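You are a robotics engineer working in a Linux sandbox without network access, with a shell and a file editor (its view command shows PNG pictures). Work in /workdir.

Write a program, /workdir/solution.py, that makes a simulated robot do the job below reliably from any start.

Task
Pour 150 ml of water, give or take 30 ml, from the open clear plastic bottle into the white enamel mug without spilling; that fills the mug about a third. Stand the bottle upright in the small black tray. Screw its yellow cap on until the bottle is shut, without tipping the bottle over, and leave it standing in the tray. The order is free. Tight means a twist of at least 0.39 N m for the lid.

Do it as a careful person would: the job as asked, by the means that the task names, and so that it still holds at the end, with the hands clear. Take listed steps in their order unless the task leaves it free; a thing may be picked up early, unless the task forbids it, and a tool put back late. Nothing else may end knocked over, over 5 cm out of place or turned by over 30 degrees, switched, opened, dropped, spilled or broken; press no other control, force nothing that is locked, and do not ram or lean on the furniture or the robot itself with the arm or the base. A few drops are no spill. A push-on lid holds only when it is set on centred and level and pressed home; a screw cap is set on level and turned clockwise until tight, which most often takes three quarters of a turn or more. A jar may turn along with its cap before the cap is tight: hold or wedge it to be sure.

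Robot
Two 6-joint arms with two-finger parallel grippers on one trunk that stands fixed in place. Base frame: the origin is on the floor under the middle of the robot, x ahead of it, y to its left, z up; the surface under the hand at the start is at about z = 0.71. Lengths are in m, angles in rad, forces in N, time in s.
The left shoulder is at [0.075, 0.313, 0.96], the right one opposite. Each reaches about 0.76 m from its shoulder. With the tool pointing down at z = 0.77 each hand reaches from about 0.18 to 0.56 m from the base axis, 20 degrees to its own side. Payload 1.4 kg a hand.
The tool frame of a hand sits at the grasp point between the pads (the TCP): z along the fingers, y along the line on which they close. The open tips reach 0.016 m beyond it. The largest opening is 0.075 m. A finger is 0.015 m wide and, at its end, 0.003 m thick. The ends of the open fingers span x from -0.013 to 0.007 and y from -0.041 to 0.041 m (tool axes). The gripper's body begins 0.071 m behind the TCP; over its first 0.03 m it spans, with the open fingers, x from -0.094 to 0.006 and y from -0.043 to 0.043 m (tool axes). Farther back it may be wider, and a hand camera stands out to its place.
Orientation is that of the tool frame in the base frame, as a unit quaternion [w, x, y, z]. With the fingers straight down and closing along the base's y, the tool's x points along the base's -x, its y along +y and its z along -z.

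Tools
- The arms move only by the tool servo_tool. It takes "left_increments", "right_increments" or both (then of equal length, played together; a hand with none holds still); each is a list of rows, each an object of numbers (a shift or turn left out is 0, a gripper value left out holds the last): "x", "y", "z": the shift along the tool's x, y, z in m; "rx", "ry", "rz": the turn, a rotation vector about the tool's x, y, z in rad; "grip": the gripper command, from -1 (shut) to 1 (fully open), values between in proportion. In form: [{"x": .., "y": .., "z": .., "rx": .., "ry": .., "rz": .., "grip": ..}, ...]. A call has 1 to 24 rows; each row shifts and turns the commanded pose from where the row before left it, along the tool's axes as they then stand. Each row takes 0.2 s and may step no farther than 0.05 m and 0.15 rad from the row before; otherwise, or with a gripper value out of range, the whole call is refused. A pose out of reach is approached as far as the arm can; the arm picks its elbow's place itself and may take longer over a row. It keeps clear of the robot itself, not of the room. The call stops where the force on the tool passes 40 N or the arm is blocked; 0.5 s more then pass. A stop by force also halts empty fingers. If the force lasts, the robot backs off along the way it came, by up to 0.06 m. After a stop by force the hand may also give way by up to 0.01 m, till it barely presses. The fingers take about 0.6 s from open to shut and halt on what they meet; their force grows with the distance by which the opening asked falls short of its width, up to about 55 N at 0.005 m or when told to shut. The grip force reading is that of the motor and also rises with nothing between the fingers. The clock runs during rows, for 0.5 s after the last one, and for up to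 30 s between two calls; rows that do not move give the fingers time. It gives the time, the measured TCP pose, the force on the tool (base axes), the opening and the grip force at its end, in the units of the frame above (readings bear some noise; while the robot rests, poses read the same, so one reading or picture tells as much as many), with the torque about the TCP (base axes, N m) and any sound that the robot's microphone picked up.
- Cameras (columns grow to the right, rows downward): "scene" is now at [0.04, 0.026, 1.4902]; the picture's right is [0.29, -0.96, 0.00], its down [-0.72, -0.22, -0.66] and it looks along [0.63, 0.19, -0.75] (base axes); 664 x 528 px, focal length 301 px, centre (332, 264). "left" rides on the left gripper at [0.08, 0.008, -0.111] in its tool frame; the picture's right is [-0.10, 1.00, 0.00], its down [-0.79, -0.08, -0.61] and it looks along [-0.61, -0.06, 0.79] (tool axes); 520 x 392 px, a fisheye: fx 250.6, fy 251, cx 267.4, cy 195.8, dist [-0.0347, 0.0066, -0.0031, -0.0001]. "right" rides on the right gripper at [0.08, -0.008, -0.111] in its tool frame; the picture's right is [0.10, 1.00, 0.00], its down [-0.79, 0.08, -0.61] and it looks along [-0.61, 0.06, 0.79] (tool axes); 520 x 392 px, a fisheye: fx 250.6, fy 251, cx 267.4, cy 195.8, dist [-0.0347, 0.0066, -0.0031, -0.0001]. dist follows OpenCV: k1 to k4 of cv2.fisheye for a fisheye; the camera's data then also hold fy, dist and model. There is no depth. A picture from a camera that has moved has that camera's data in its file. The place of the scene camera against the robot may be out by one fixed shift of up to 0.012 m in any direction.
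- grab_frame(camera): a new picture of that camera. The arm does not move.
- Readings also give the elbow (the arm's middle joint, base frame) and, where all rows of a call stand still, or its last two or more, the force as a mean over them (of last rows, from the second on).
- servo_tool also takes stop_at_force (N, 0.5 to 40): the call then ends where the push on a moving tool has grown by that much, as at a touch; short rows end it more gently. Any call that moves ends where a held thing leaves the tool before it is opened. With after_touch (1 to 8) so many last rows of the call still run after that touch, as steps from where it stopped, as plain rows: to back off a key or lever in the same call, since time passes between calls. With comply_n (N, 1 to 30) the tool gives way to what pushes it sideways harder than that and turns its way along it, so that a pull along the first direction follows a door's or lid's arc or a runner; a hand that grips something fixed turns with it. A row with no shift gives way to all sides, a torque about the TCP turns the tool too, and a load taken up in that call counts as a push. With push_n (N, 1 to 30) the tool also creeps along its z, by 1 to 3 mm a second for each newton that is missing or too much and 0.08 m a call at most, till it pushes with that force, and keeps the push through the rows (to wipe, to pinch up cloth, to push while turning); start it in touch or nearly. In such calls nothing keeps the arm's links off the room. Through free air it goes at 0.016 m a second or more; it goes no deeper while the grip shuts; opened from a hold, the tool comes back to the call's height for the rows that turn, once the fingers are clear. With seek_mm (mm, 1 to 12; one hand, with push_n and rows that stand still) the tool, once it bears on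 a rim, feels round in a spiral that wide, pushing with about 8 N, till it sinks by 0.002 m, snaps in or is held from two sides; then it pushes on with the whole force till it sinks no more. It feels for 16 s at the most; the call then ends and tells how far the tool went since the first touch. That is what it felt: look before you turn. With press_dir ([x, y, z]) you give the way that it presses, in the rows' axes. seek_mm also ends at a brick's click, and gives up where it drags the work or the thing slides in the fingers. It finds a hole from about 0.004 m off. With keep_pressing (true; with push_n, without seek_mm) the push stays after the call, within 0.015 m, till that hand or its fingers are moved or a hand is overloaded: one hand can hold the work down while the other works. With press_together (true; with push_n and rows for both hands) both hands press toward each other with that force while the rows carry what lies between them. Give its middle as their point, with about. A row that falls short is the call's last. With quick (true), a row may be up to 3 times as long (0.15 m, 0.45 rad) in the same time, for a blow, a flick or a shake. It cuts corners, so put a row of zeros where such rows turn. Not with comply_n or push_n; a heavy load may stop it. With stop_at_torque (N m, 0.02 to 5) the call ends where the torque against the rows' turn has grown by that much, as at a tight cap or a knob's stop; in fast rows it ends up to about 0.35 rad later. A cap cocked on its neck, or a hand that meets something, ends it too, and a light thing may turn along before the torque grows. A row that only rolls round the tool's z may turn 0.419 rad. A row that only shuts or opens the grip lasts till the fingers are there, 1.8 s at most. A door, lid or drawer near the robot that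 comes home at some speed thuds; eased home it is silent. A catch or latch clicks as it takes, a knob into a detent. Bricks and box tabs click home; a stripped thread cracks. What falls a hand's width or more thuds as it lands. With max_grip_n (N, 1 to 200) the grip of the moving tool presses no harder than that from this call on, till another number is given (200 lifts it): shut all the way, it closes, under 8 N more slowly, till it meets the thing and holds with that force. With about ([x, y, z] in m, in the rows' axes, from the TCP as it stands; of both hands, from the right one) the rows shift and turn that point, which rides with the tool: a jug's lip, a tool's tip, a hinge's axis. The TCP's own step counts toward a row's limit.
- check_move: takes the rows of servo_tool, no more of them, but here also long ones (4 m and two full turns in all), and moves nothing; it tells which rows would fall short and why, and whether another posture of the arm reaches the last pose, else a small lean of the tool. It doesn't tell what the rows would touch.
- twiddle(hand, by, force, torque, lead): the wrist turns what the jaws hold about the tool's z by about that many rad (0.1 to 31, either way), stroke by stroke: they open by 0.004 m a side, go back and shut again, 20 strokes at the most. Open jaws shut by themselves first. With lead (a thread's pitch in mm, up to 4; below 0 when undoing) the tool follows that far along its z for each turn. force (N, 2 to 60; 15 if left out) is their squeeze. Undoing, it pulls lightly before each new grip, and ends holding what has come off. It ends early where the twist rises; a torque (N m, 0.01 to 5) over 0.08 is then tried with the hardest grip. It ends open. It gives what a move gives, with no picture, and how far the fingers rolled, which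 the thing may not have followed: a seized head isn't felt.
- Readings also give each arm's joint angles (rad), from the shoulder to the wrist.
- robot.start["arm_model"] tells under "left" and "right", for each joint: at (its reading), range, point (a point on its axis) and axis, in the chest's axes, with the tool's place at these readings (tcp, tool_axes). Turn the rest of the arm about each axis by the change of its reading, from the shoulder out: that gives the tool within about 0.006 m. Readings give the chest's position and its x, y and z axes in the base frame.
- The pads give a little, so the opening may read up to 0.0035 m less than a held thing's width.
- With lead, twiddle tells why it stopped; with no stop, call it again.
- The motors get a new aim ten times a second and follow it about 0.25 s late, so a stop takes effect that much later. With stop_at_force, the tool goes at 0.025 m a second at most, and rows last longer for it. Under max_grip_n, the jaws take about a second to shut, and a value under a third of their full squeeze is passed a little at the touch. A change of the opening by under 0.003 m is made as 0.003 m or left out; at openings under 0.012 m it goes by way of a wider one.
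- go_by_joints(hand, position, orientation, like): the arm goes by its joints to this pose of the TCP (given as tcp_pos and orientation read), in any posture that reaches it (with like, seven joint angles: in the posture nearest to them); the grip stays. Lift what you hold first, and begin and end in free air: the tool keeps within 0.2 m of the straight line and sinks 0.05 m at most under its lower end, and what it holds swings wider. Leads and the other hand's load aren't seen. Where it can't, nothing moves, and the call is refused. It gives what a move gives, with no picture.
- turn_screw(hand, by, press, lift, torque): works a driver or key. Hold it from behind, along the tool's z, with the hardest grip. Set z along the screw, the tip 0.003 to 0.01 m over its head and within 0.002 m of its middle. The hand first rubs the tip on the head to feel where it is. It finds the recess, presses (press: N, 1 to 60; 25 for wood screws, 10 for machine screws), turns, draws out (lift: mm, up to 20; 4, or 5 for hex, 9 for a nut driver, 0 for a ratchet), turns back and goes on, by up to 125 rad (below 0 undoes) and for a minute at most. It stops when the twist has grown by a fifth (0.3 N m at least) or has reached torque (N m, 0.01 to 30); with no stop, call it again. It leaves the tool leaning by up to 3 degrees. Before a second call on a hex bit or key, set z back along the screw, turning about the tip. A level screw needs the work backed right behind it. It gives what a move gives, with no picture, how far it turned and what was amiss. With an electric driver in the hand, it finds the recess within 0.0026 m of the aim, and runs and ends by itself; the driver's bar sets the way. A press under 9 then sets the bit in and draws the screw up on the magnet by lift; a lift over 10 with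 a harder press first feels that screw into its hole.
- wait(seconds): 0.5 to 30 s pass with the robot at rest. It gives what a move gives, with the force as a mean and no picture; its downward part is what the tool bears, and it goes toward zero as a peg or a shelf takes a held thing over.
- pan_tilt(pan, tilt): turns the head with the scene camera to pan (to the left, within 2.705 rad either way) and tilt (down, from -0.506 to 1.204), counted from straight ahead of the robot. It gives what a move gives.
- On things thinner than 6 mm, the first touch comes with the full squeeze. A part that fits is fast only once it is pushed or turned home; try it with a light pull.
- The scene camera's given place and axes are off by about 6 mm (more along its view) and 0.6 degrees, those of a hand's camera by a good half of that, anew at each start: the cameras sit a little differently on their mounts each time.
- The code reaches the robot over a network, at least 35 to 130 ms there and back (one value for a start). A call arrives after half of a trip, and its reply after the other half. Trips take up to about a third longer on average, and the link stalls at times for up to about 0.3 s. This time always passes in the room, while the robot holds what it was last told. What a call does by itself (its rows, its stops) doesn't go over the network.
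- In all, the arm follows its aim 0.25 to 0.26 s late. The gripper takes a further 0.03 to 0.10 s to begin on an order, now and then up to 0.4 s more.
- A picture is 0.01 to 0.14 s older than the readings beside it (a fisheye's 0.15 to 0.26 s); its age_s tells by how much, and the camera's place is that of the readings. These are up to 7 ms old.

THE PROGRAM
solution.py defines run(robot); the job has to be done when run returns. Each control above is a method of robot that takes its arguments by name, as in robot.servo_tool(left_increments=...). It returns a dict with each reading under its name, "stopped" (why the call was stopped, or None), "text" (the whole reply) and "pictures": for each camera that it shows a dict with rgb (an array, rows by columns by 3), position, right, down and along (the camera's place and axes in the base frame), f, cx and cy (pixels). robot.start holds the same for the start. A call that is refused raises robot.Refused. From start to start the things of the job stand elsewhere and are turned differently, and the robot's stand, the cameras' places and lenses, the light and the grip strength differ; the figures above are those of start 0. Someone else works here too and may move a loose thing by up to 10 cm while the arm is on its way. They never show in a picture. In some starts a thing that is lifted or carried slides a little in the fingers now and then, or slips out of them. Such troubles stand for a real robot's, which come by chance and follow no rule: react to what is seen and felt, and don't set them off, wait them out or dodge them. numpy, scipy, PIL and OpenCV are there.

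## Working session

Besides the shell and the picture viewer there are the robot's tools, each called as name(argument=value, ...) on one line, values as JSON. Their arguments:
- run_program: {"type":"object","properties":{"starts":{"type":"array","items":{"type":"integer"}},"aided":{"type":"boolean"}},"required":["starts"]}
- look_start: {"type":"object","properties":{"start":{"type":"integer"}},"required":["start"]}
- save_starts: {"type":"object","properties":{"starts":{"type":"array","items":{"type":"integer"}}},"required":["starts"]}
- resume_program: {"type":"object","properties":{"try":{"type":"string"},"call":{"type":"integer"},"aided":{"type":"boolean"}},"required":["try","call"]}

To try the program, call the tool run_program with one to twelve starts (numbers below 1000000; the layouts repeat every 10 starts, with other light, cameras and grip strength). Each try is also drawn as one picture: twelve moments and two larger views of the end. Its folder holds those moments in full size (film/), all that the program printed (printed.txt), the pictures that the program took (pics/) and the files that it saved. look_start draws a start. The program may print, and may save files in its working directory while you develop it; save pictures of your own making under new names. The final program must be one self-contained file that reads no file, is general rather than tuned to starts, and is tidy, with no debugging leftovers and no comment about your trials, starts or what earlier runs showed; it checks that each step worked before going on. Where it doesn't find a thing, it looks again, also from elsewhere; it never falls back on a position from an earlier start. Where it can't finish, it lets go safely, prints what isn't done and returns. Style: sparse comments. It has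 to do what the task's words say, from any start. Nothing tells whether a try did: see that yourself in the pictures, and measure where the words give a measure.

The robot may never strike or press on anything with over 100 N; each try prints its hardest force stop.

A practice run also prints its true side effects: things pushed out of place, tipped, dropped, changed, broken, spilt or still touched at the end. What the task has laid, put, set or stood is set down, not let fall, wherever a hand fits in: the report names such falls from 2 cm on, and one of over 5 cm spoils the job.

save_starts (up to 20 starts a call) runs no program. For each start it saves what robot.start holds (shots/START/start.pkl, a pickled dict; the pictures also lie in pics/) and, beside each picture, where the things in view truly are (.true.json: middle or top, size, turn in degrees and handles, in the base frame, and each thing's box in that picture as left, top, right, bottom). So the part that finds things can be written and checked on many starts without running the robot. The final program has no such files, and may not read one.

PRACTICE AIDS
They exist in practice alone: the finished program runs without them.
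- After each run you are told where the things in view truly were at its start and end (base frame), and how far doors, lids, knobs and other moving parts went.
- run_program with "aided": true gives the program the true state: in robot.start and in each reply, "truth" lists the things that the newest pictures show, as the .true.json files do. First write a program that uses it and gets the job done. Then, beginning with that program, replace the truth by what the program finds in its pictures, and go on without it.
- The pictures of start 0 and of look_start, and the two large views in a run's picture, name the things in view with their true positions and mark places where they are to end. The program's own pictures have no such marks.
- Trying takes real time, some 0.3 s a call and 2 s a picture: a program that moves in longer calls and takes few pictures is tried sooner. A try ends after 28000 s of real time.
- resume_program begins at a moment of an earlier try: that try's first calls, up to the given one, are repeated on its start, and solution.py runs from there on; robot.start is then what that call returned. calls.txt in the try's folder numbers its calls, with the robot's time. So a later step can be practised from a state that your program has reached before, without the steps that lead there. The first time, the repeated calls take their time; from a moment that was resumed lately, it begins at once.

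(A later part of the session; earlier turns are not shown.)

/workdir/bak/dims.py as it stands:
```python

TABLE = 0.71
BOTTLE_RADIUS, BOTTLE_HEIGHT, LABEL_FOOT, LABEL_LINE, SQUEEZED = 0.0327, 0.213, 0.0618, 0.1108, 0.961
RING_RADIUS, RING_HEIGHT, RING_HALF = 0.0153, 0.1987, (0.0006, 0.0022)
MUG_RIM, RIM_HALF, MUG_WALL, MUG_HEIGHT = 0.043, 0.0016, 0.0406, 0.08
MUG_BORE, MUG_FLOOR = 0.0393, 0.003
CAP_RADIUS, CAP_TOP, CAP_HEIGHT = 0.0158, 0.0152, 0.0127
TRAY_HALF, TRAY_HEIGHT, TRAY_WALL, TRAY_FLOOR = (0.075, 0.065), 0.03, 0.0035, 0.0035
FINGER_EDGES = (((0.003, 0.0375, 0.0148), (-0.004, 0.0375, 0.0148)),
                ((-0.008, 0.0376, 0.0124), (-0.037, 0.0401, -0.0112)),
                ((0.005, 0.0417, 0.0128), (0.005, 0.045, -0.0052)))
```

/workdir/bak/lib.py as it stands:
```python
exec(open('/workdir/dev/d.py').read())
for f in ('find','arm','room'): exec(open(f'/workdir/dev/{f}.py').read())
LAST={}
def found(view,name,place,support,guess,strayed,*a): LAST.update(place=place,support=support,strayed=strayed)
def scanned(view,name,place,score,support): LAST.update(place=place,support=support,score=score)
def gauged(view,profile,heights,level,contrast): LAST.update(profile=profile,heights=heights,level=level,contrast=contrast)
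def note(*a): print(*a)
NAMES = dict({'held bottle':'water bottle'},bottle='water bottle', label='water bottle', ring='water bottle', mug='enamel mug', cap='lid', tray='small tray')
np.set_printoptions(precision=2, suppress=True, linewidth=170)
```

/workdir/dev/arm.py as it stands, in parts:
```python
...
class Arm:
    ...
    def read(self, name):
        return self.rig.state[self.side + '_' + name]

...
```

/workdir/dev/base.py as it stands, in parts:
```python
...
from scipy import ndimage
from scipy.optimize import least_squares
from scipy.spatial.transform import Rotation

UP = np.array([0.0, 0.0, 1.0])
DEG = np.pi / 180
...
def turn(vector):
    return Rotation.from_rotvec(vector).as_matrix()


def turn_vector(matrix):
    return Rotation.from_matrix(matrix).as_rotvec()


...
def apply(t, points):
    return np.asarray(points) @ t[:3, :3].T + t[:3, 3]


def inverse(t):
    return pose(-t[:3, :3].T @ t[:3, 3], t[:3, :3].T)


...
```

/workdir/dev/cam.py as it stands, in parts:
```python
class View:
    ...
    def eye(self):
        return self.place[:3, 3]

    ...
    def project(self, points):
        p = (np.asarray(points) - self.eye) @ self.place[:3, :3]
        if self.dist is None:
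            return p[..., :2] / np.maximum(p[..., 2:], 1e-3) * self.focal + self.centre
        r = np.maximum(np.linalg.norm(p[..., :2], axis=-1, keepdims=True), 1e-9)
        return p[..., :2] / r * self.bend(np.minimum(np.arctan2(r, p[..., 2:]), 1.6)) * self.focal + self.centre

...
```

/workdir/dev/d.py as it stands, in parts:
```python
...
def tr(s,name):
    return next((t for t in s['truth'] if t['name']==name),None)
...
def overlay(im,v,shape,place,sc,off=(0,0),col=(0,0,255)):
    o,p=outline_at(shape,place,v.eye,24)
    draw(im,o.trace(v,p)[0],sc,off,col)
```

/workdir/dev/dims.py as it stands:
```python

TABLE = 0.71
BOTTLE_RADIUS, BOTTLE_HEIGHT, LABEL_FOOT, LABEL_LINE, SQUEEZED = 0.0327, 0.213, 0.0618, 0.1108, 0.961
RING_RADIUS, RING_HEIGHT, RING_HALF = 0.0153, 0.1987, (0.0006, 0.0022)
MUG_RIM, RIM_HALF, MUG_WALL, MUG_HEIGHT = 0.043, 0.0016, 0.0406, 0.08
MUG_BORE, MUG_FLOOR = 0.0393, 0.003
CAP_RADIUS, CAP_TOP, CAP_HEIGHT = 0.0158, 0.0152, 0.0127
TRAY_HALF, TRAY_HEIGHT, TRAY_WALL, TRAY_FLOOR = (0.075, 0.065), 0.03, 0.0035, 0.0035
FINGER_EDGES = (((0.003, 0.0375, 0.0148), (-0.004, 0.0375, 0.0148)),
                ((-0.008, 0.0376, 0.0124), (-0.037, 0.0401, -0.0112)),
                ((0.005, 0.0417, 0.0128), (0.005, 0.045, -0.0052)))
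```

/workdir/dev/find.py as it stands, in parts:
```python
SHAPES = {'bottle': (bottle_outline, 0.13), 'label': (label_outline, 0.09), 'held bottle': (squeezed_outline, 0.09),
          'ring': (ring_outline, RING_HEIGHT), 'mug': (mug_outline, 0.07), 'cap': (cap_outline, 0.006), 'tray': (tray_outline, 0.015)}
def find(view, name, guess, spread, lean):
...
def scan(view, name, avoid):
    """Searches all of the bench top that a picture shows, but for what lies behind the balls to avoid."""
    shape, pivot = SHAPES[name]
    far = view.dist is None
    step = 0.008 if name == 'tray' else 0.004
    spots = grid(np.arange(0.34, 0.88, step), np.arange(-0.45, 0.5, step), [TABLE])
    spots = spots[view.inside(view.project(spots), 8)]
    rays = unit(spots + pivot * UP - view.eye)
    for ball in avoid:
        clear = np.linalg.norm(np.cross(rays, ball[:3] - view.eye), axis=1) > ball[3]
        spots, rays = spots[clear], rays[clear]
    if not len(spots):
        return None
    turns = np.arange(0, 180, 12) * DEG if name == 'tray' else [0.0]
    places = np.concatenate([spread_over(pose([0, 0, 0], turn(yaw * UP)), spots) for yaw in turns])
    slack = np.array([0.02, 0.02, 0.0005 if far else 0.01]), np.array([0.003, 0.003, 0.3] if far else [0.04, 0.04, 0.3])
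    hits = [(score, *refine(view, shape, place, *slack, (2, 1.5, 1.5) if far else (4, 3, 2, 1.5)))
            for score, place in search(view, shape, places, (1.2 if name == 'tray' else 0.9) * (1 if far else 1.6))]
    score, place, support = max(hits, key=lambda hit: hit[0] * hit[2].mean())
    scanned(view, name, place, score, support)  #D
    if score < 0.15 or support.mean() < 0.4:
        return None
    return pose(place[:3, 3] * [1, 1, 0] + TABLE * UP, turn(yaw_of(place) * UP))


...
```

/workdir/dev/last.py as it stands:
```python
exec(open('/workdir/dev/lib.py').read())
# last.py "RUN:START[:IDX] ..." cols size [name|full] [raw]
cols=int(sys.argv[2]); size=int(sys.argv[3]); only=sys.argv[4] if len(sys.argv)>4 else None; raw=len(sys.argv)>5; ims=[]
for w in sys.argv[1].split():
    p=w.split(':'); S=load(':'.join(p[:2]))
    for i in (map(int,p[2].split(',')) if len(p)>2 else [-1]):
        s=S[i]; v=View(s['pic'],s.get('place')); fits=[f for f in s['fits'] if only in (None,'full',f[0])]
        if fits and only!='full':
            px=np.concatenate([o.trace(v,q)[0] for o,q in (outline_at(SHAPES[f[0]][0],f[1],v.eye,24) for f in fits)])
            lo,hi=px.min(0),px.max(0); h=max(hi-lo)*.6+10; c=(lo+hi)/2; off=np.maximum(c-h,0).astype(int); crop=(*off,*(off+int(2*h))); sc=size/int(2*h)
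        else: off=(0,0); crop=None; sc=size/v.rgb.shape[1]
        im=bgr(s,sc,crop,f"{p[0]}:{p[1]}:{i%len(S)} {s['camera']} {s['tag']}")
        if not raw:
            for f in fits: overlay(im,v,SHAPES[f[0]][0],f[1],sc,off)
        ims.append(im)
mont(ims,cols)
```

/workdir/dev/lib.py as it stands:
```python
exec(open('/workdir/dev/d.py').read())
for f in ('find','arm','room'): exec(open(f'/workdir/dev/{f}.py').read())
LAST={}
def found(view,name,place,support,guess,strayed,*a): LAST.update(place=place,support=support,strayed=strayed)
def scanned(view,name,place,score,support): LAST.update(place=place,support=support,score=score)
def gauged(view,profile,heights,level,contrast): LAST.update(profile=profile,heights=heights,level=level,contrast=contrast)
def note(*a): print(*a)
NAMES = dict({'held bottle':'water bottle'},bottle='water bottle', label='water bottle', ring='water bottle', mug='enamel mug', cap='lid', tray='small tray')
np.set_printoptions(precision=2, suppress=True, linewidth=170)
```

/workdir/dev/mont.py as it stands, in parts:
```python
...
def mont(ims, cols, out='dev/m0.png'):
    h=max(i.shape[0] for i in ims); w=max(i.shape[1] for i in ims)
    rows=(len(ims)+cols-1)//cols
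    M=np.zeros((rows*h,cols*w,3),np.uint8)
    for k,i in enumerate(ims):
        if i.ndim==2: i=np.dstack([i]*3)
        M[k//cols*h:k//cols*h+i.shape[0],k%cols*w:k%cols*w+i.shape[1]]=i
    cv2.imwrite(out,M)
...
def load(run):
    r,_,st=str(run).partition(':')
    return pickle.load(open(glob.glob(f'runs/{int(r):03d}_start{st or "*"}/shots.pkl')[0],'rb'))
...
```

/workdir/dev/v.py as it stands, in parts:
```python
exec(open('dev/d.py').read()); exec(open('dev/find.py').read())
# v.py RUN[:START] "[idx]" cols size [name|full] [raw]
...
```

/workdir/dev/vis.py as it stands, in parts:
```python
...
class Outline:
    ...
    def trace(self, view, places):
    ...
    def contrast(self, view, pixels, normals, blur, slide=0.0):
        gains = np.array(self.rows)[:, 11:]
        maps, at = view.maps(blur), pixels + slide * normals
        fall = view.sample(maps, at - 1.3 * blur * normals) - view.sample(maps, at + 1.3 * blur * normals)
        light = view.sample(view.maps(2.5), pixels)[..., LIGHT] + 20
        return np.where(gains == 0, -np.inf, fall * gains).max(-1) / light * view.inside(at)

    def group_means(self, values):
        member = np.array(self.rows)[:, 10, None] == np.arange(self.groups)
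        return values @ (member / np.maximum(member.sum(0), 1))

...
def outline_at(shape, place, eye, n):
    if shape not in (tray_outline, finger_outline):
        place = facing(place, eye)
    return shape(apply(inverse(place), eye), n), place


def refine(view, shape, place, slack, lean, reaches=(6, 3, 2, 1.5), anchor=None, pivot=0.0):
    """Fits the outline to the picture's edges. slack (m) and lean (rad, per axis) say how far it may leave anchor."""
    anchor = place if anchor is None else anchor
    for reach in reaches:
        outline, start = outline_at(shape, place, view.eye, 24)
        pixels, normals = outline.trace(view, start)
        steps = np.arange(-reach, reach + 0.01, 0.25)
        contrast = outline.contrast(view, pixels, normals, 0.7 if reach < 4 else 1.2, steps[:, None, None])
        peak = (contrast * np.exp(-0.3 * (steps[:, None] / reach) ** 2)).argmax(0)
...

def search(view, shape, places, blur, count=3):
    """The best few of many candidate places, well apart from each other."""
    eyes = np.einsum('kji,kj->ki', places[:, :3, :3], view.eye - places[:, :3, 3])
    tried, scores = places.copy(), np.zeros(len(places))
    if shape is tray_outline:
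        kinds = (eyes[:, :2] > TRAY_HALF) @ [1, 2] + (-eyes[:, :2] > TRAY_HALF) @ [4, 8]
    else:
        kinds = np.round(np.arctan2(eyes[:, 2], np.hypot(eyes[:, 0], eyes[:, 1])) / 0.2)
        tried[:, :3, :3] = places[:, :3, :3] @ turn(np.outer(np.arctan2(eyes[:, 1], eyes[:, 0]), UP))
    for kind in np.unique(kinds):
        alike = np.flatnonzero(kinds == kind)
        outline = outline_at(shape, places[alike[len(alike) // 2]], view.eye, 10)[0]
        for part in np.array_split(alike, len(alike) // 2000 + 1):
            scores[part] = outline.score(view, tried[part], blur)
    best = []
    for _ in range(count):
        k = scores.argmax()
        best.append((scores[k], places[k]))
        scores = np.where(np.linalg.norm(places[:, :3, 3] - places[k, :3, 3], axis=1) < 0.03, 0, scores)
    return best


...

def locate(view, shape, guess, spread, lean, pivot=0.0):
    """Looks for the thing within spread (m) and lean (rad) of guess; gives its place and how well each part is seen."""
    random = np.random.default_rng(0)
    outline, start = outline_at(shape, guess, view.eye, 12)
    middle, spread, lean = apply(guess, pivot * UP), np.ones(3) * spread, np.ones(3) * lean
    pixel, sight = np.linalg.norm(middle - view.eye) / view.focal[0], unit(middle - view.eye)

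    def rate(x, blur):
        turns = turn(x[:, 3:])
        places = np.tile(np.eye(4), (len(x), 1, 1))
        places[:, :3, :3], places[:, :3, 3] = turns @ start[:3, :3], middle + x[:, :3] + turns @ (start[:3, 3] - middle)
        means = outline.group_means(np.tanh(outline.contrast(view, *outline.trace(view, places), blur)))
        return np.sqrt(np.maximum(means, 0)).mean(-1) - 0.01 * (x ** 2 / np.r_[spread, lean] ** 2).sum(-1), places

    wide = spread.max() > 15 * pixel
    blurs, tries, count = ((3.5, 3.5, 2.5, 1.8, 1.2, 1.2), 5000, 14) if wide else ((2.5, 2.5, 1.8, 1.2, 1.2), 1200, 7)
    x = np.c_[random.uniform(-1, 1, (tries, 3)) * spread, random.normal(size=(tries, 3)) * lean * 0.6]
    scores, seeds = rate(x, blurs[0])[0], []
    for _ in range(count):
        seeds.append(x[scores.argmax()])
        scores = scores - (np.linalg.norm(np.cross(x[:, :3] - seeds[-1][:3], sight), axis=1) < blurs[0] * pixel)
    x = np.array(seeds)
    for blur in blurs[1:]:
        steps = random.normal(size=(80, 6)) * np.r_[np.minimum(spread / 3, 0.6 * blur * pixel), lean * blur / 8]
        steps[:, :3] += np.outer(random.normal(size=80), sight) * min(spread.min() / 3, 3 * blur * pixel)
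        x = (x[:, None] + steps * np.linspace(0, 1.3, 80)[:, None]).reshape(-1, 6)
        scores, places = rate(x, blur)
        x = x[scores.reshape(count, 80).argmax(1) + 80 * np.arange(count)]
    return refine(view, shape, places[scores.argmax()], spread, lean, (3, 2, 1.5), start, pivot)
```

View /workdir/dev/m0.png

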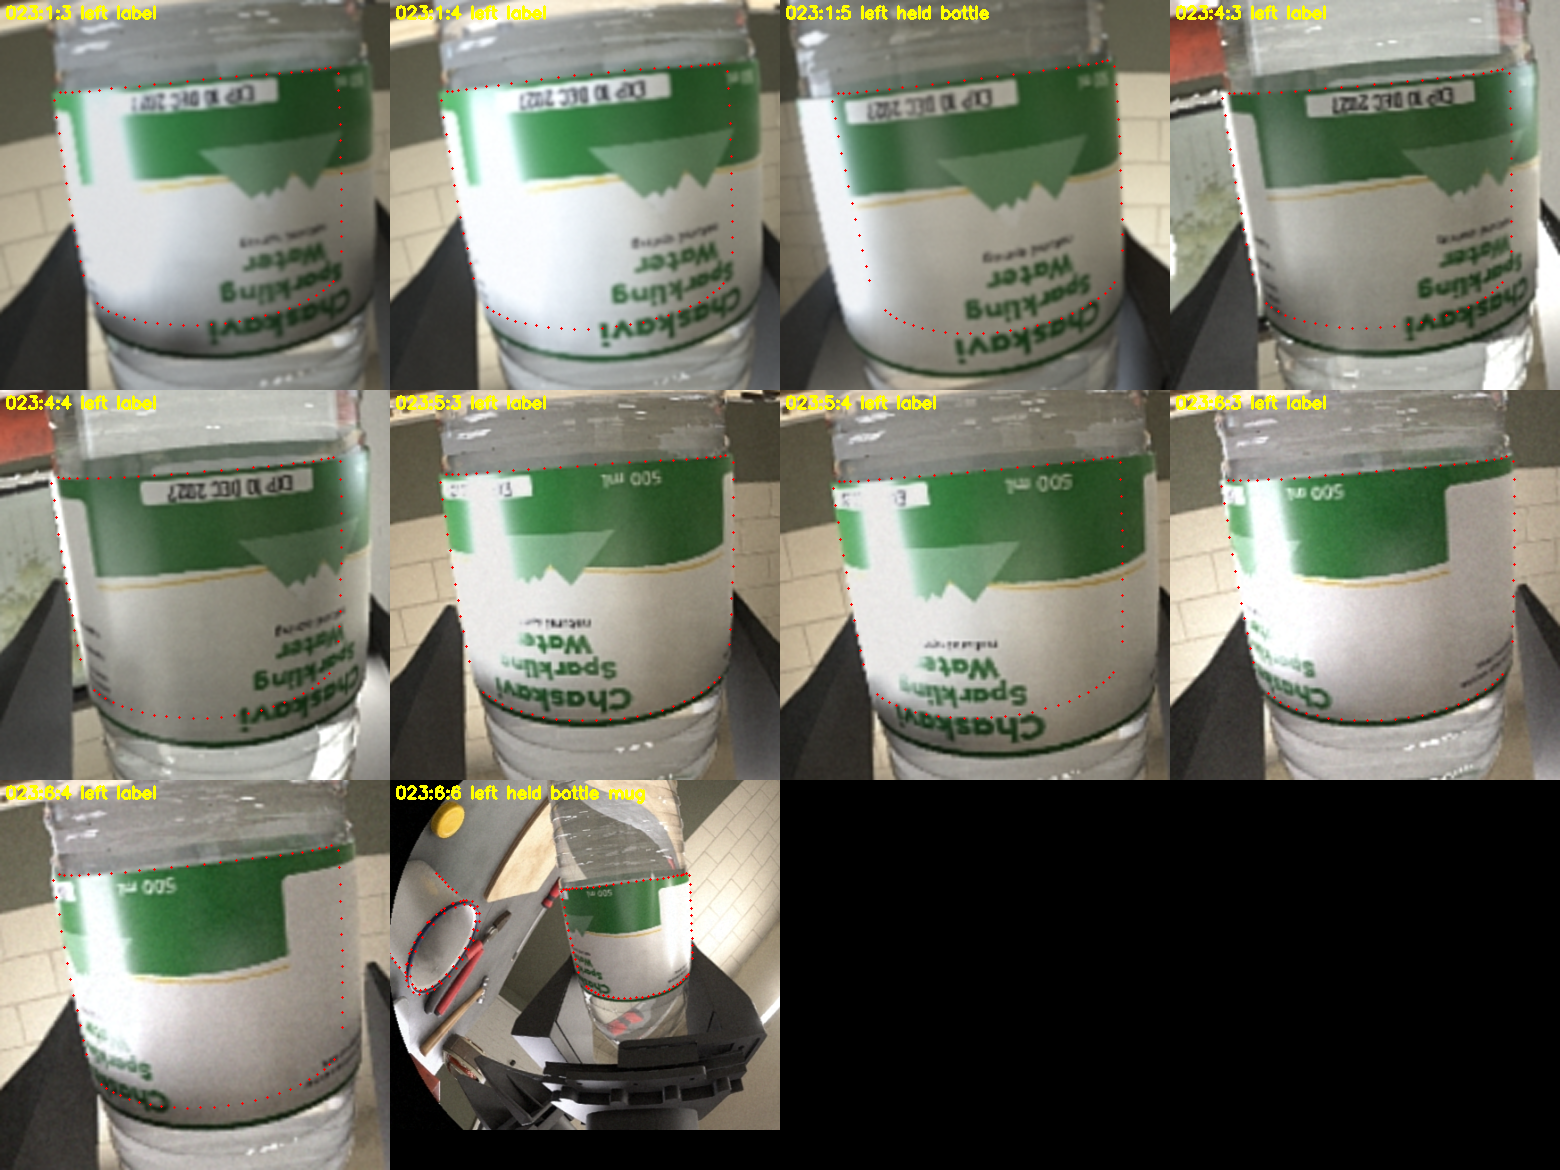

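```bash
cd /workdir; cat dev/d.py; cat > dev/reg.py <<'EOF'
exec(open('/workdir/dev/lib.py').read())
# reg.py "RUN:START ..." names [threshold mm]
names=sys.argv[2].split(','); thr=float(sys.argv[3]) if len(sys.argv)>3 else 2; tot=[]; 
for w in sys.argv[1].split():
    S=load(w)
    for i,s in enumerate(S):
        for name,guess,spread,lean,place,support in s.get('args',[]):
            if name not in names: continue
            if name=='mug' and np.max(spread)<0.01 and i%6: continue
            v=View(s['pic'],s.get('place')); t0=time.time(); r=find(v,name,guess,spread,lean); dt=time.time()-t0; P=SHAPES[name][1]*UP
            d=(apply(LAST['place'],P)-apply(place,P))*1000; tot.append((support.mean(),LAST['support'].mean(),dt,r is not None))
            if np.abs(d).max()>thr or r is None or LAST['support'].min()<0.35: print(w,i,name,'sp',np.max(spread),'d',d,'old',support,'new',LAST['support'],r is not None,f'{dt:.2f}s')
print(len(tot),np.mean(tot,0))
EOF
python3 dev/reg.py "022:0 023:1 023:2 023:3 023:4 023:5 023:6" "label,held bottle,bottle"
```

```text
import sys; sys.path.insert(0,'/workdir/dev')
exec(open('/workdir/dev/base.py').read()); exec(open('/workdir/dev/cam.py').read())
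exec(open('/workdir/dev/dims.py').read()); exec(open('/workdir/dev/vis.py').read())
from mont import *
import json
np.set_printoptions(precision=4, suppress=True, linewidth=170)
def draw(im,px,sc,off=(0,0),col=(0,0,255),r=1):
    for p in np.reshape(px,(-1,2)):
        if np.all(np.isfinite(p)) and np.abs(p).max()<1e4: cv2.circle(im,(int(round((p[0]-off[0]+.5)*sc-.5)),int(round((p[1]-off[1]+.5)*sc-.5))),r,col,-1)
def tr(s,name):
    return next((t for t in s['truth'] if t['name']==name),None)
def tool_of(s,side):
    w,x,y,z=s['state'][side+'_orientation']
    return pose(s['state'][side+'_tcp_pos'],Rotation.from_quat([x,y,z,w]).as_matrix())

def overlay(im,v,shape,place,sc,off=(0,0),col=(0,0,255)):
    o,p=outline_at(shape,place,v.eye,24)
    draw(im,o.trace(v,p)[0],sc,off,col)
022:0 59 bottle sp 0.035 d [0. 0. 0.] old [0.87 0.61 0.   0.19] new [0.87 0.61 0.   0.19] True 0.35s
023:1 4 label sp 0.01 d [0. 0. 0.] old [0.74 0.25 0.51] new [0.74 0.25 0.51] True 0.28s
023:1 5 held bottle sp 0.012 d [0. 0. 0.] old [0.58 0.37 0.23] new [0.58 0.37 0.23] True 0.25s
023:3 54 bottle sp 0.035 d [0. 0. 0.] old [0.87 0.7  0.01 0.32] new [0.87 0.7  0.01 0.32] True 0.36s
023:4 3 label sp 0.01 d [0. 0. 0.] old [0.55 0.17 0.5 ] new [0.55 0.17 0.5 ] True 0.26s
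023:4 4 label sp 0.01 d [0. 0. 0.] old [0.65 0.21 0.53] new [0.65 0.21 0.53] True 0.30s
023:4 5 held bottle sp 0.012 d [0. 0. 0.] old [0.55 0.19 0.48] new [0.55 0.19 0.48] True 0.32s
023:6 4 label sp 0.01 d [0. 0. 0.] old [0.82 0.15 0.43] new [0.82 0.15 0.43] True 0.27s
023:6 6 held bottle sp 0.012 d [0. 0. 0.] old [0.97 0.33 0.12] new [0.97 0.33 0.12] True 0.31s
48 [0.73 0.73 0.29 1.  ]
```

```bash
cd /workdir; python3 - <<'EOF'
s=open('dev/vis.py').read()
a=s.index("    def rate(x, blur):"); 
s=s[:a]+'''    def rate(x, blur):
        turns = turn(x[:, 3:])
        places = np.tile(np.eye(4), (len(x), 1, 1))
        places[:, :3, :3], places[:, :3, 3] = turns @ start[:3, :3], middle + x[:, :3] + turns @ (start[:3, 3] - middle)
        pixels, normals = outline.trace(view, places)
        means = outline.group_means(np.tanh(outline.contrast(view, pixels, normals, blur)))
        return np.sqrt(np.maximum(means, 0)).mean(-1) - 0.01 * (x ** 2 / np.r_[spread, lean] ** 2).sum(-1), places, pixels

    wide = spread.max() > 15 * pixel
    blurs, tries, count = ((3.5, 3.5, 2.5, 1.8, 1.2, 1.2), 5000, 16) if wide else ((2.5, 2.5, 1.8, 1.2, 1.2), 1200, 8)
    x = np.c_[random.uniform(-1, 1, (tries, 3)) * spread, random.normal(size=(tries, 3)) * lean * 0.6]
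    x *= np.minimum(np.linspace(0, 2, tries), 1)[:, None]
    scores, _, pixels = rate(x, blurs[0])
    seeds = [0]
    while len(seeds) < count:
        scores = scores - (np.linalg.norm(pixels - pixels[seeds[-1]], axis=-1).mean(-1) < 1.2 * blurs[0])
        seeds.append(scores.argmax())
    x = x[seeds]
    for blur in blurs[1:]:
        steps = random.normal(size=(80, 6)) * np.r_[np.minimum(spread / 3, 0.6 * blur * pixel), lean * blur / 8]
        steps[:, :3] += np.outer(random.normal(size=80), sight) * min(spread.min() / 3, 3 * blur * pixel)
        x = (x[:, None] + steps * np.linspace(0, 1.3, 80)[:, None]).reshape(-1, 6)
        scores, places, _ = rate(x, blur)
        best = scores.reshape(count, 80).argmax(1) + 80 * np.arange(count)
        x = x[best]
    fits = []
    for k in best[np.argsort(-scores[best])[:3]]:
        fits.append(refine(view, shape, places[k], spread, lean, (4, 3, 2, 1.5), start, pivot))
        if fits[-1][1].min() > 0.55:
            break
    return max(fits, key=lambda fit: np.sqrt(fit[1]).mean())
'''
open('dev/vis.py','w').write(s)
EOF
python3 dev/reg.py "022:0 023:1 023:2 023:3 023:4 023:5 023:6" "label,held bottle,bottle,mug,cap,ring"
```

```text
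022:0 6 mug sp 0.04 d [-0. -0. -0.] old [0.92 0.93 0.34] new [0.92 0.93 0.34] True 0.62s
022:0 52 cap sp 0.008 d [ 0.01 -0.03 -0.01] old [0.57 0.77 0.22] new [0.57 0.77 0.22] True 0.22s
022:0 53 cap sp 0.008 d [ 0.  0. -0.] old [0.83 0.78 0.  ] new [0.83 0.78 0.  ] True 0.29s
022:0 59 cap sp 0.008 d [ 0. -0.  0.] old [0.98 0.92 0.28] new [0.98 0.92 0.27] True 0.24s
022:0 59 bottle sp 0.035 d [-0.01  0.    0.01] old [0.87 0.61 0.   0.19] new [0.87 0.61 0.   0.19] True 0.78s
022:0 60 cap sp 0.002 d [ 0.01  0.   -0.  ] old [0.97 0.87 0.29] new [0.97 0.87 0.29] True 0.23s
022:0 61 cap sp 0.002 d [-0. -0. -0.] old [0.98 0.82 0.23] new [0.98 0.82 0.23] True 0.23s
022:0 62 cap sp 0.002 d [-0.  0.  0.] old [0.98 0.88 0.22] new [0.98 0.88 0.22] True 0.23s
022:0 63 cap sp 0.002 d [ 0. -0.  0.] old [0.97 0.87 0.22] new [0.97 0.87 0.21] True 0.21s
023:1 4 label sp 0.01 d [-0.01 -0.    0.  ] old [0.74 0.25 0.51] new [0.74 0.29 0.5 ] True 0.55s
023:1 5 held bottle sp 0.012 d [-3.38 -7.19  3.64] old [0.58 0.37 0.23] new [0.4  0.25 0.52] True 0.86s
023:3 5 mug sp 0.04 d [-0.01  0.    0.  ] old [0.88 0.97 0.19] new [0.88 0.97 0.19] True 0.70s
023:3 54 bottle sp 0.035 d [0.01 0.   0.  ] old [0.87 0.7  0.01 0.32] new [0.87 0.7  0.01 0.32] True 0.68s
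023:4 3 label sp 0.01 d [ 0.05 -0.34  0.15] old [0.55 0.17 0.5 ] new [0.55 0.24 0.51] True 0.72s
023:4 4 label sp 0.01 d [-0.02  0.05  0.02] old [0.65 0.21 0.53] new [0.64 0.17 0.54] True 0.97s
023:4 5 held bottle sp 0.012 d [-9.64  5.71 -2.17] old [0.55 0.19 0.48] new [0.58 1.   0.64] True 0.53s
023:5 7 ring sp 0.035 d [-0.   -0.04  0.  ] old [0.17] new [0.17] False 0.33s
023:6 4 label sp 0.01 d [-8.15 -0.14 -1.63] old [0.82 0.15 0.43] new [0.78 0.94 0.56] True 0.39s
023:6 30 ring sp 0.035 d [-0.01  0.06 -0.  ] old [0.13] new [0.13] False 0.22s
114 [0.73 0.74 0.36 0.98]
```

```bash
cd /workdir; cat > dev/t17.py <<'EOF'
exec(open('/workdir/dev/lib.py').read())
ims=[]
for w,i in (('023:1',2),('023:1',3),('023:4',2),('023:4',3)):
    s=load(w)[i]; v=View(s['pic'],s.get('place')); name,guess,spread,lean,place,support=s['args'][0]; shape,pv=SHAPES[name]
    p,sup=refine(v,shape,guess,np.ones(3)*.01,np.ones(3)*.03,(10,6,4,3,2,1.5),None,pv)
    print(w,i,(apply(p,pv*UP)-apply(guess,pv*UP))*1000,sup,turn_vector(guess[:3,:3])/DEG,turn_vector(p[:3,:3])/DEG)
    im=bgr(s,1.5,None,f'{w} {i}'); overlay(im,v,shape,guess,1.5); overlay(im,v,shape,p,1.5,col=(255,0,0)); ims.append(im)
mont(ims,2)
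EOF
python3 dev/t17.py
```

```text
023:1 2 [1.38 1.67 3.18] [0.59 0.59 0.72 0.72] [  -2.04    2.03 -163.51] [  -1.37    1.57 -163.51]
023:1 3 [-0.01  1.58  1.5 ] [0.62 0.82 0.72] [  -1.39    1.57 -163.57] [  -3.55    1.91 -163.55]
023:4 2 [ 1.99 -0.48  0.68] [0.75 0.66 0.94 0.68] [  1.41   1.75 111.84] [  1.06   2.11 111.83]
023:4 3 [0.11 0.64 0.93] [0.46 0.94 0.6 ] [  1.1    2.09 112.66] [  2.23   0.9  112.6 ]
```

View /workdir/dev/m0.png

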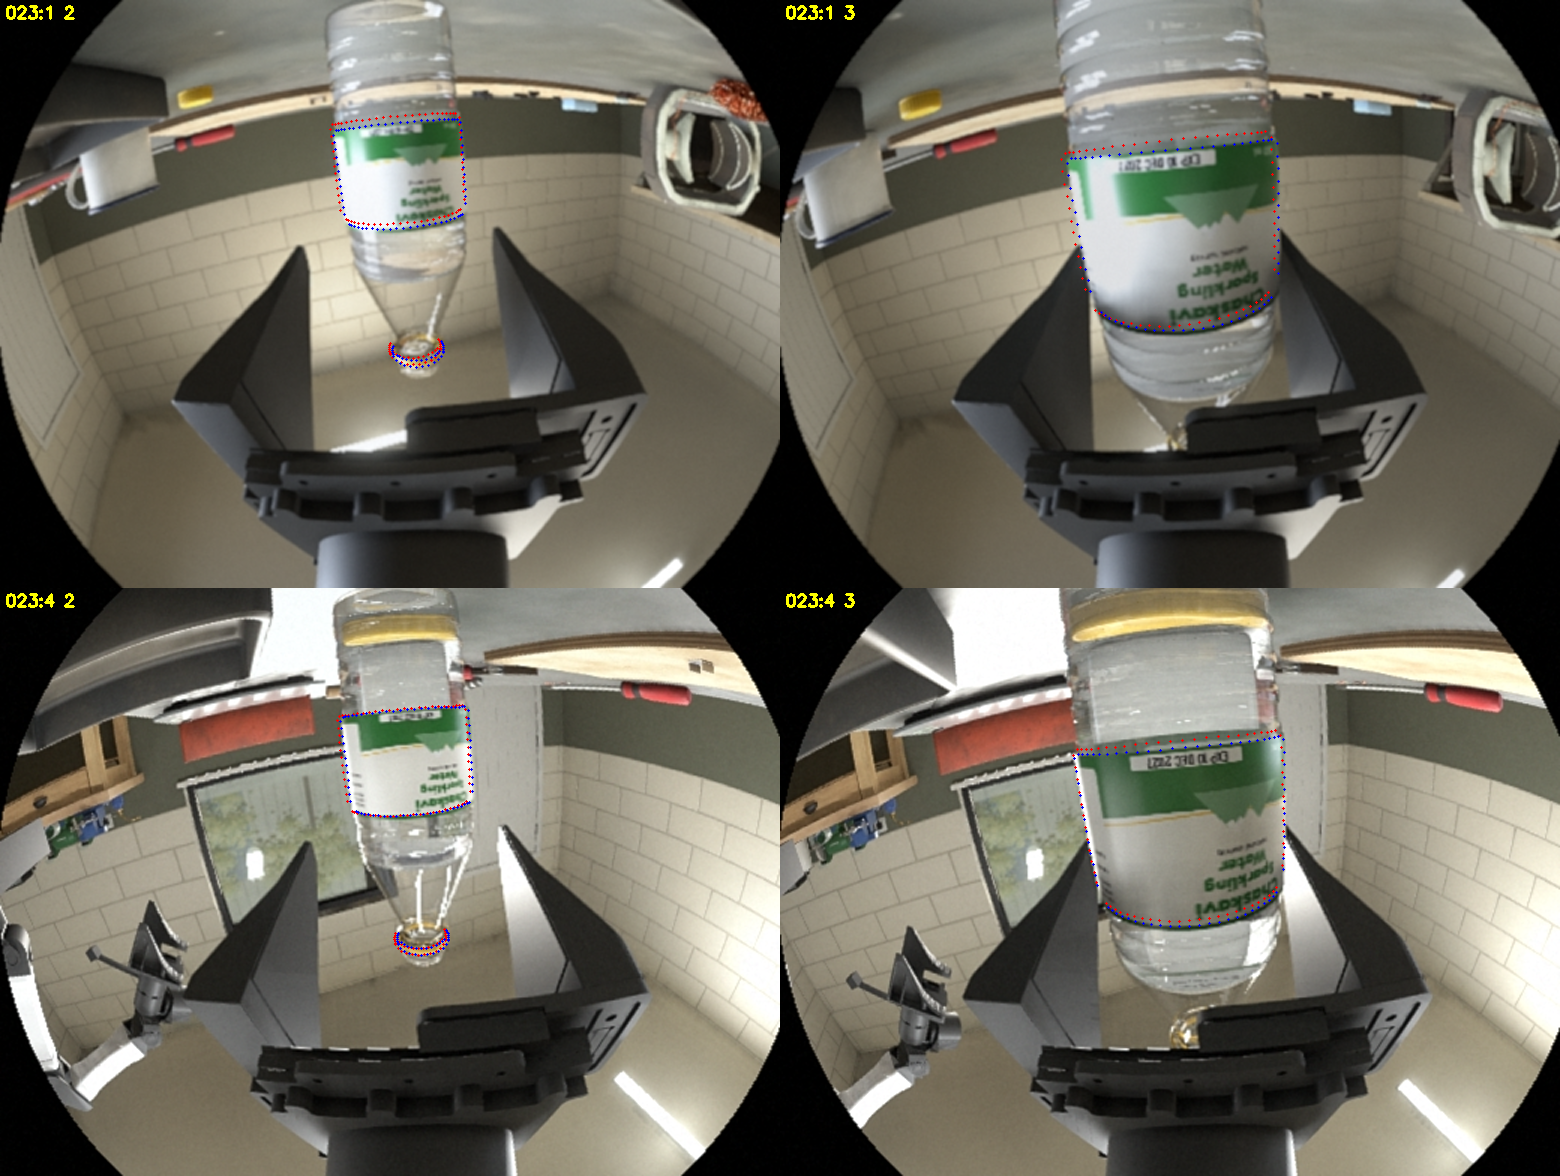

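```bash
cd /workdir; cp dev/vis.py bak/vis_023.py; python3 - <<'EOF'
s=open('dev/vis.py').read()
a=s.index("def refine("); b=s.index("def search("); c=s.index("def locate(")
new_refine='''def displaced(place, middle, x):
    turns, places = turn(x[:, 3:]), np.tile(np.eye(4), (len(x), 1, 1))
    places[:, :3, :3], places[:, :3, 3] = turns @ place[:3, :3], middle + x[:, :3] + turns @ (place[:3, 3] - middle)
    return places


def refine(view, shape, guess, middle, x, limits, reaches):
    """Draws the outline onto the picture's edges from each offset x (shift, turn about middle) of guess."""
    first = displaced(guess, middle, x[:1])[0]
    outline, faced = outline_at(shape, first, view.eye, 24)
    start = guess @ inverse(first) @ faced
    for reach in reaches:
        pixels, normals = outline.trace(view, displaced(start, middle, x))
        steps = np.linspace(-reach, reach, 21)[:, None, None]
        contrast = outline.contrast(view, pixels, normals, 0.7 if reach < 4 else 1.2, steps[..., None])
        peak = (contrast * np.exp(-0.3 * (steps / reach) ** 2)).argmax(0)
        top = np.take_along_axis(contrast, peak[None], 0)[0]
        lobe = np.maximum(contrast - 0.75 * top, 0) * (np.abs(steps - steps[peak, 0, 0]) <= 1.5) + 1e-9
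        misfit = offsets = (lobe * steps).sum(0) / lobe.sum(0)
        weight = np.clip(1.4 * top - 0.4, 0, 1) * (peak > 0) * (peak < len(steps) - 1)
        slopes = np.stack([((outline.trace(view, displaced(start, middle, x + d))[0] - pixels) * normals).sum(-1) / 1e-4
                           for d in np.eye(6) * 1e-4], -1)
        for soft in max(0.25 * reach, 0.5) * np.array([3, 2, 1, 1, 1, 1]):
            weighted = np.swapaxes(slopes, 1, 2) * (2 * weight ** 2 / (1 + (misfit / soft) ** 2))[:, None]
            step = np.linalg.solve(weighted @ slopes + np.diag(limits ** -2), weighted @ offsets[..., None] - (x / limits ** 2)[..., None])
            misfit = offsets - (slopes @ step)[..., 0]
        x = x + step[..., 0]
    return x, outline.group_means(weight * (np.abs(misfit) < 1.0))


'''
new_locate='''def locate(view, shape, guess, spread, lean, pivot=0.0):
    """Looks for the thing within spread (m) and lean (rad) of guess; gives its place and how well each part is seen."""
    random = np.random.default_rng(0)
    outline, start = outline_at(shape, guess, view.eye, 12)
    middle, limits = apply(guess, pivot * UP), np.r_[np.ones(3) * spread, np.ones(3) * lean]
    wide = np.max(spread) > 15 * np.linalg.norm(middle - view.eye) / view.focal[0]
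    blur, tries, count = (3.0, 6000, 48) if wide else (2.0, 1000, 16)
    x = np.c_[random.uniform(-1, 1, (tries, 3)), random.normal(size=(tries, 3)) * 0.6] * limits
    x *= np.minimum(np.linspace(0, 2, tries), 1)[:, None]
    pixels, normals = outline.trace(view, displaced(start, middle, x))
    scores = np.sqrt(outline.group_means(np.tanh(outline.contrast(view, pixels, normals, blur))).clip(0)).mean(-1)
    seeds = [0]
    while len(seeds) < count:
        scores = scores - (np.abs(pixels[:, ::4] - pixels[seeds[-1], ::4]).mean((1, 2)) < 0.8 * blur)
        seeds.append(scores.argmax())
    x = x[seeds]
    for keep, reaches in ((6, (10, 6, 4)[not wide:]), (1, (4, 3, 2)), (1, (2, 1.5))):
        x, support = refine(view, shape, guess, middle, x, limits, reaches)
        best = np.argsort(0.01 * (x ** 2 / limits ** 2).sum(-1) - np.sqrt(support).mean(-1))[:keep]
        x, support = x[best], support[best]
    return displaced(guess, middle, x)[0], support[0]
'''
s=s[:a]+new_refine+s[b:c]+new_locate
open('dev/vis.py','w').write(s)
s=open('dev/find.py').read()
old=s[s.index("    slack = np.array"):s.index("    score, place, support = max(")]
new='''    spread, lean = ([0.006, 0.006, 0.0005], [0.003, 0.003, 0.15]) if far else ([0.012, 0.012, 0.01], [0.04, 0.04, 0.15])
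    hits = [(score, *locate(view, shape, place, spread, lean))
            for score, place in search(view, shape, places, (1.2 if name == 'tray' else 0.9) * (1 if far else 1.6))]
'''
s=s.replace(old,new)
open('dev/find.py','w').write(s)
s=open('dev/base.py').read().replace("from scipy.optimize import least_squares\n","")
open('dev/base.py','w').write(s)
EOF
python3 dev/reg.py "022:0 023:1 023:2 023:3 023:4 023:5 023:6" "label,held bottle,bottle,mug,cap,ring" 1
```

```text
022:0 6 mug sp 0.04 d [ 0.  0. -0.] old [0.92 0.93 0.34] new [0.95 0.93 0.34] True 0.31s
022:0 52 cap sp 0.008 d [ 0. -0. -0.] old [0.57 0.77 0.22] new [0.57 0.77 0.23] True 0.05s
022:0 53 cap sp 0.008 d [ 0.   -0.01 -0.01] old [0.83 0.78 0.  ] new [0.83 0.79 0.  ] True 0.05s
022:0 59 cap sp 0.008 d [-0.01  0.    0.01] old [0.98 0.92 0.28] new [0.98 0.92 0.28] True 0.05s
022:0 59 bottle sp 0.035 d [ 5.71 -1.14 -4.6 ] old [0.87 0.61 0.   0.19] new [0.87 0.62 0.   0.18] True 0.35s
022:0 60 cap sp 0.002 d [ 0.  0. -0.] old [0.97 0.87 0.29] new [0.97 0.87 0.28] True 0.05s
022:0 61 cap sp 0.002 d [ 0. -0. -0.] old [0.98 0.82 0.23] new [0.98 0.82 0.23] True 0.06s
022:0 62 cap sp 0.002 d [-0.02  0.    0.01] old [0.98 0.88 0.22] new [0.98 0.88 0.22] True 0.05s
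022:0 63 cap sp 0.002 d [-0.  0.  0.] old [0.97 0.87 0.22] new [0.97 0.87 0.21] True 0.05s
023:1 3 label sp 0.01 d [-13.95   0.12  -1.4 ] old [0.6  0.39 0.48] new [0.65 0.82 0.72] True 0.23s
023:1 4 label sp 0.01 d [-11.6    0.27  -1.06] old [0.74 0.25 0.51] new [0.77 1.   0.73] True 0.23s
023:1 5 held bottle sp 0.012 d [-14.01  -0.11  -0.58] old [0.58 0.37 0.23] new [0.52 1.   0.75] True 0.22s
023:3 5 mug sp 0.04 d [ 0. -0.  0.] old [0.88 0.97 0.19] new [0.88 0.97 0.19] True 0.31s
023:3 54 bottle sp 0.035 d [ 0.56 -0.23 -0.4 ] old [0.87 0.7  0.01 0.32] new [0.89 0.71 0.01 0.33] True 0.35s
023:4 3 label sp 0.01 d [-1.02 11.55 -1.67] old [0.55 0.17 0.5 ] new [0.46 0.94 0.6 ] True 0.23s
023:4 4 label sp 0.01 d [-1.11 11.54 -2.25] old [0.65 0.21 0.53] new [0.54 0.96 0.7 ] True 0.23s
023:4 5 held bottle sp 0.012 d [-9.64  5.72 -2.18] old [0.55 0.19 0.48] new [0.58 1.   0.64] True 0.23s
023:5 4 label sp 0.01 d [-14.59   0.84  -2.21] old [0.82 0.39 0.49] new [0.83 1.   0.84] True 0.24s
023:5 7 ring sp 0.035 d [-0.01  0.02 -0.  ] old [0.17] new [0.17] False 0.11s
023:6 4 label sp 0.01 d [-8.14 -0.14 -1.62] old [0.82 0.15 0.43] new [0.78 0.94 0.56] True 0.23s
023:6 6 held bottle sp 0.012 d [-1.04 -0.52 -0.82] old [0.97 0.33 0.12] new [0.91 0.96 0.79] True 0.25s
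023:6 30 ring sp 0.035 d [0.07 0.06 0.  ] old [0.13] new [0.13] False 0.05s
114 [0.73 0.76 0.18 0.98]
```

```bash
cd /workdir; python3 dev/last.py "023:1:6,9 023:5:6,7 023:6:29,30" 3 600 full
```

```text
(no output)
```

View /workdir/dev/m0.png

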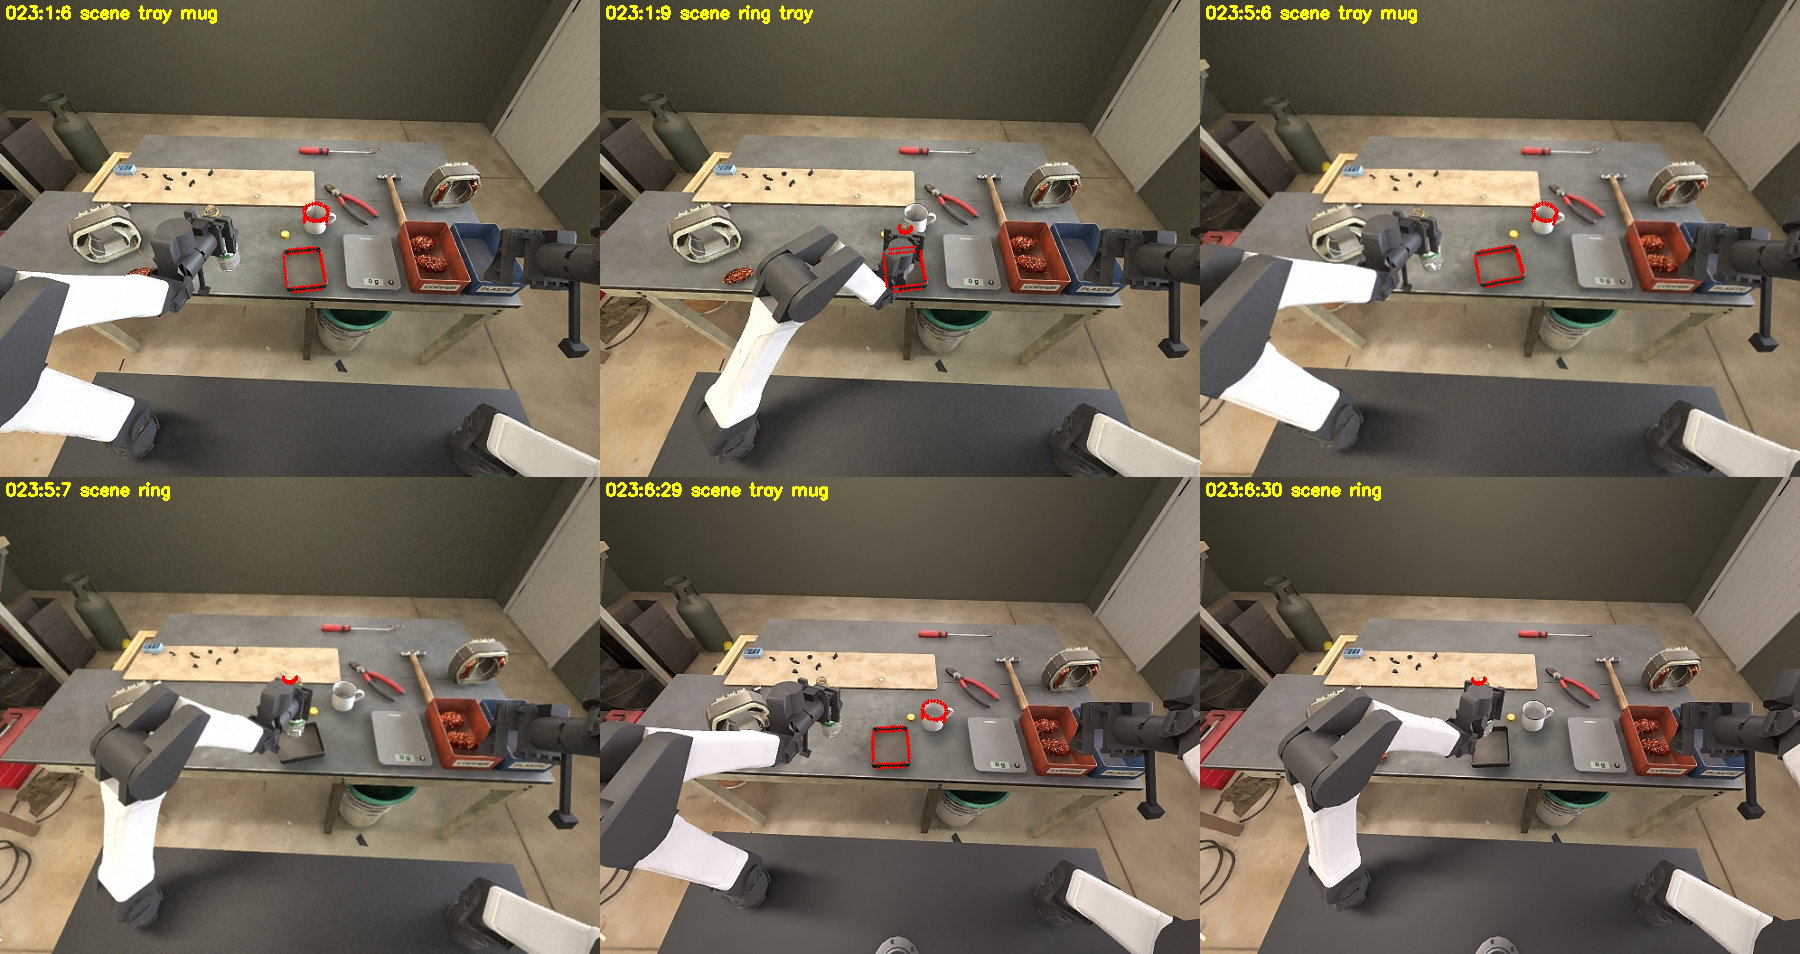

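```bash
cd /workdir; cat > dev/t18.py <<'EOF'
exec(open('/workdir/dev/lib.py').read())
ims=[]
for w in '022:0 023:1 023:2 023:3 023:4 023:5 023:6'.split():
    S=load(w)
    for i,s in enumerate(S):
        if s['camera']=='scene' and i and S[i-1]['tag'].strip()=='held bottle':
            p=S[i-1]; v=View(p['pic'],p.get('place')); a=p['args'][0]; felt=find(v,*a[:4])
            v=View(s['pic']); r=find(v,'ring',felt,[.035,.035,.001],.01); b=tr(s,'water bottle'); t=tr(s,'small tray'); ts=[f[1] for f in s['fits'] if f[0]=='tray'][0]
            print(w,i,'skew',(apply(LAST['place'],RING_HEIGHT*UP)-apply(felt,RING_HEIGHT*UP))*1000,LAST['support'],'| hand err',b and (apply(felt,.1065*UP)-b['centre'])*1000,'tray err',(ts[:2,3]-t['centre'][:2])*1000)
            c=v.project(apply(felt,RING_HEIGHT*UP)); off=(c-30).astype(int); im=bgr(s,5,(*off,*(off+60)),w); overlay(im,v,ring_outline,LAST['place'],5,off); ims.append(im)
mont(ims,4)
EOF
python3 dev/t18.py
```

```text
022:0 44 skew [-4.83  5.35  0.  ] [0.59] | hand err [ 5.28  0.85 -2.71] tray err [-2.41 -0.15]
023:1 6 skew [-1.48 10.82  0.08] [0.68] | hand err [ 5.98  0.96 -1.53] tray err [-3.45  7.32]
023:2 5 skew [11.58  6.77  0.07] [0.76] | hand err [ 6.74 -0.48 -2.91] tray err [13.06 -3.77]
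023:3 41 skew [13.5   2.18  0.07] [0.76] | hand err [1.82 0.5  5.2 ] tray err [14.29 -5.53]
023:4 6 skew [ 8.13 11.83  0.11] [0.84] | hand err [ 6.15  1.21 -4.83] tray err [10.18  7.5 ]
023:5 6 skew [-0.65 -3.3  -0.03] [0.35] | hand err [-7.72 -0.53 23.54] tray err [-2.04  4.73]
023:6 29 skew [ 15.22 -20.76   0.  ] [0.23] | hand err [-1.83 -4.07  8.87] tray err [18.24 10.4 ]
```

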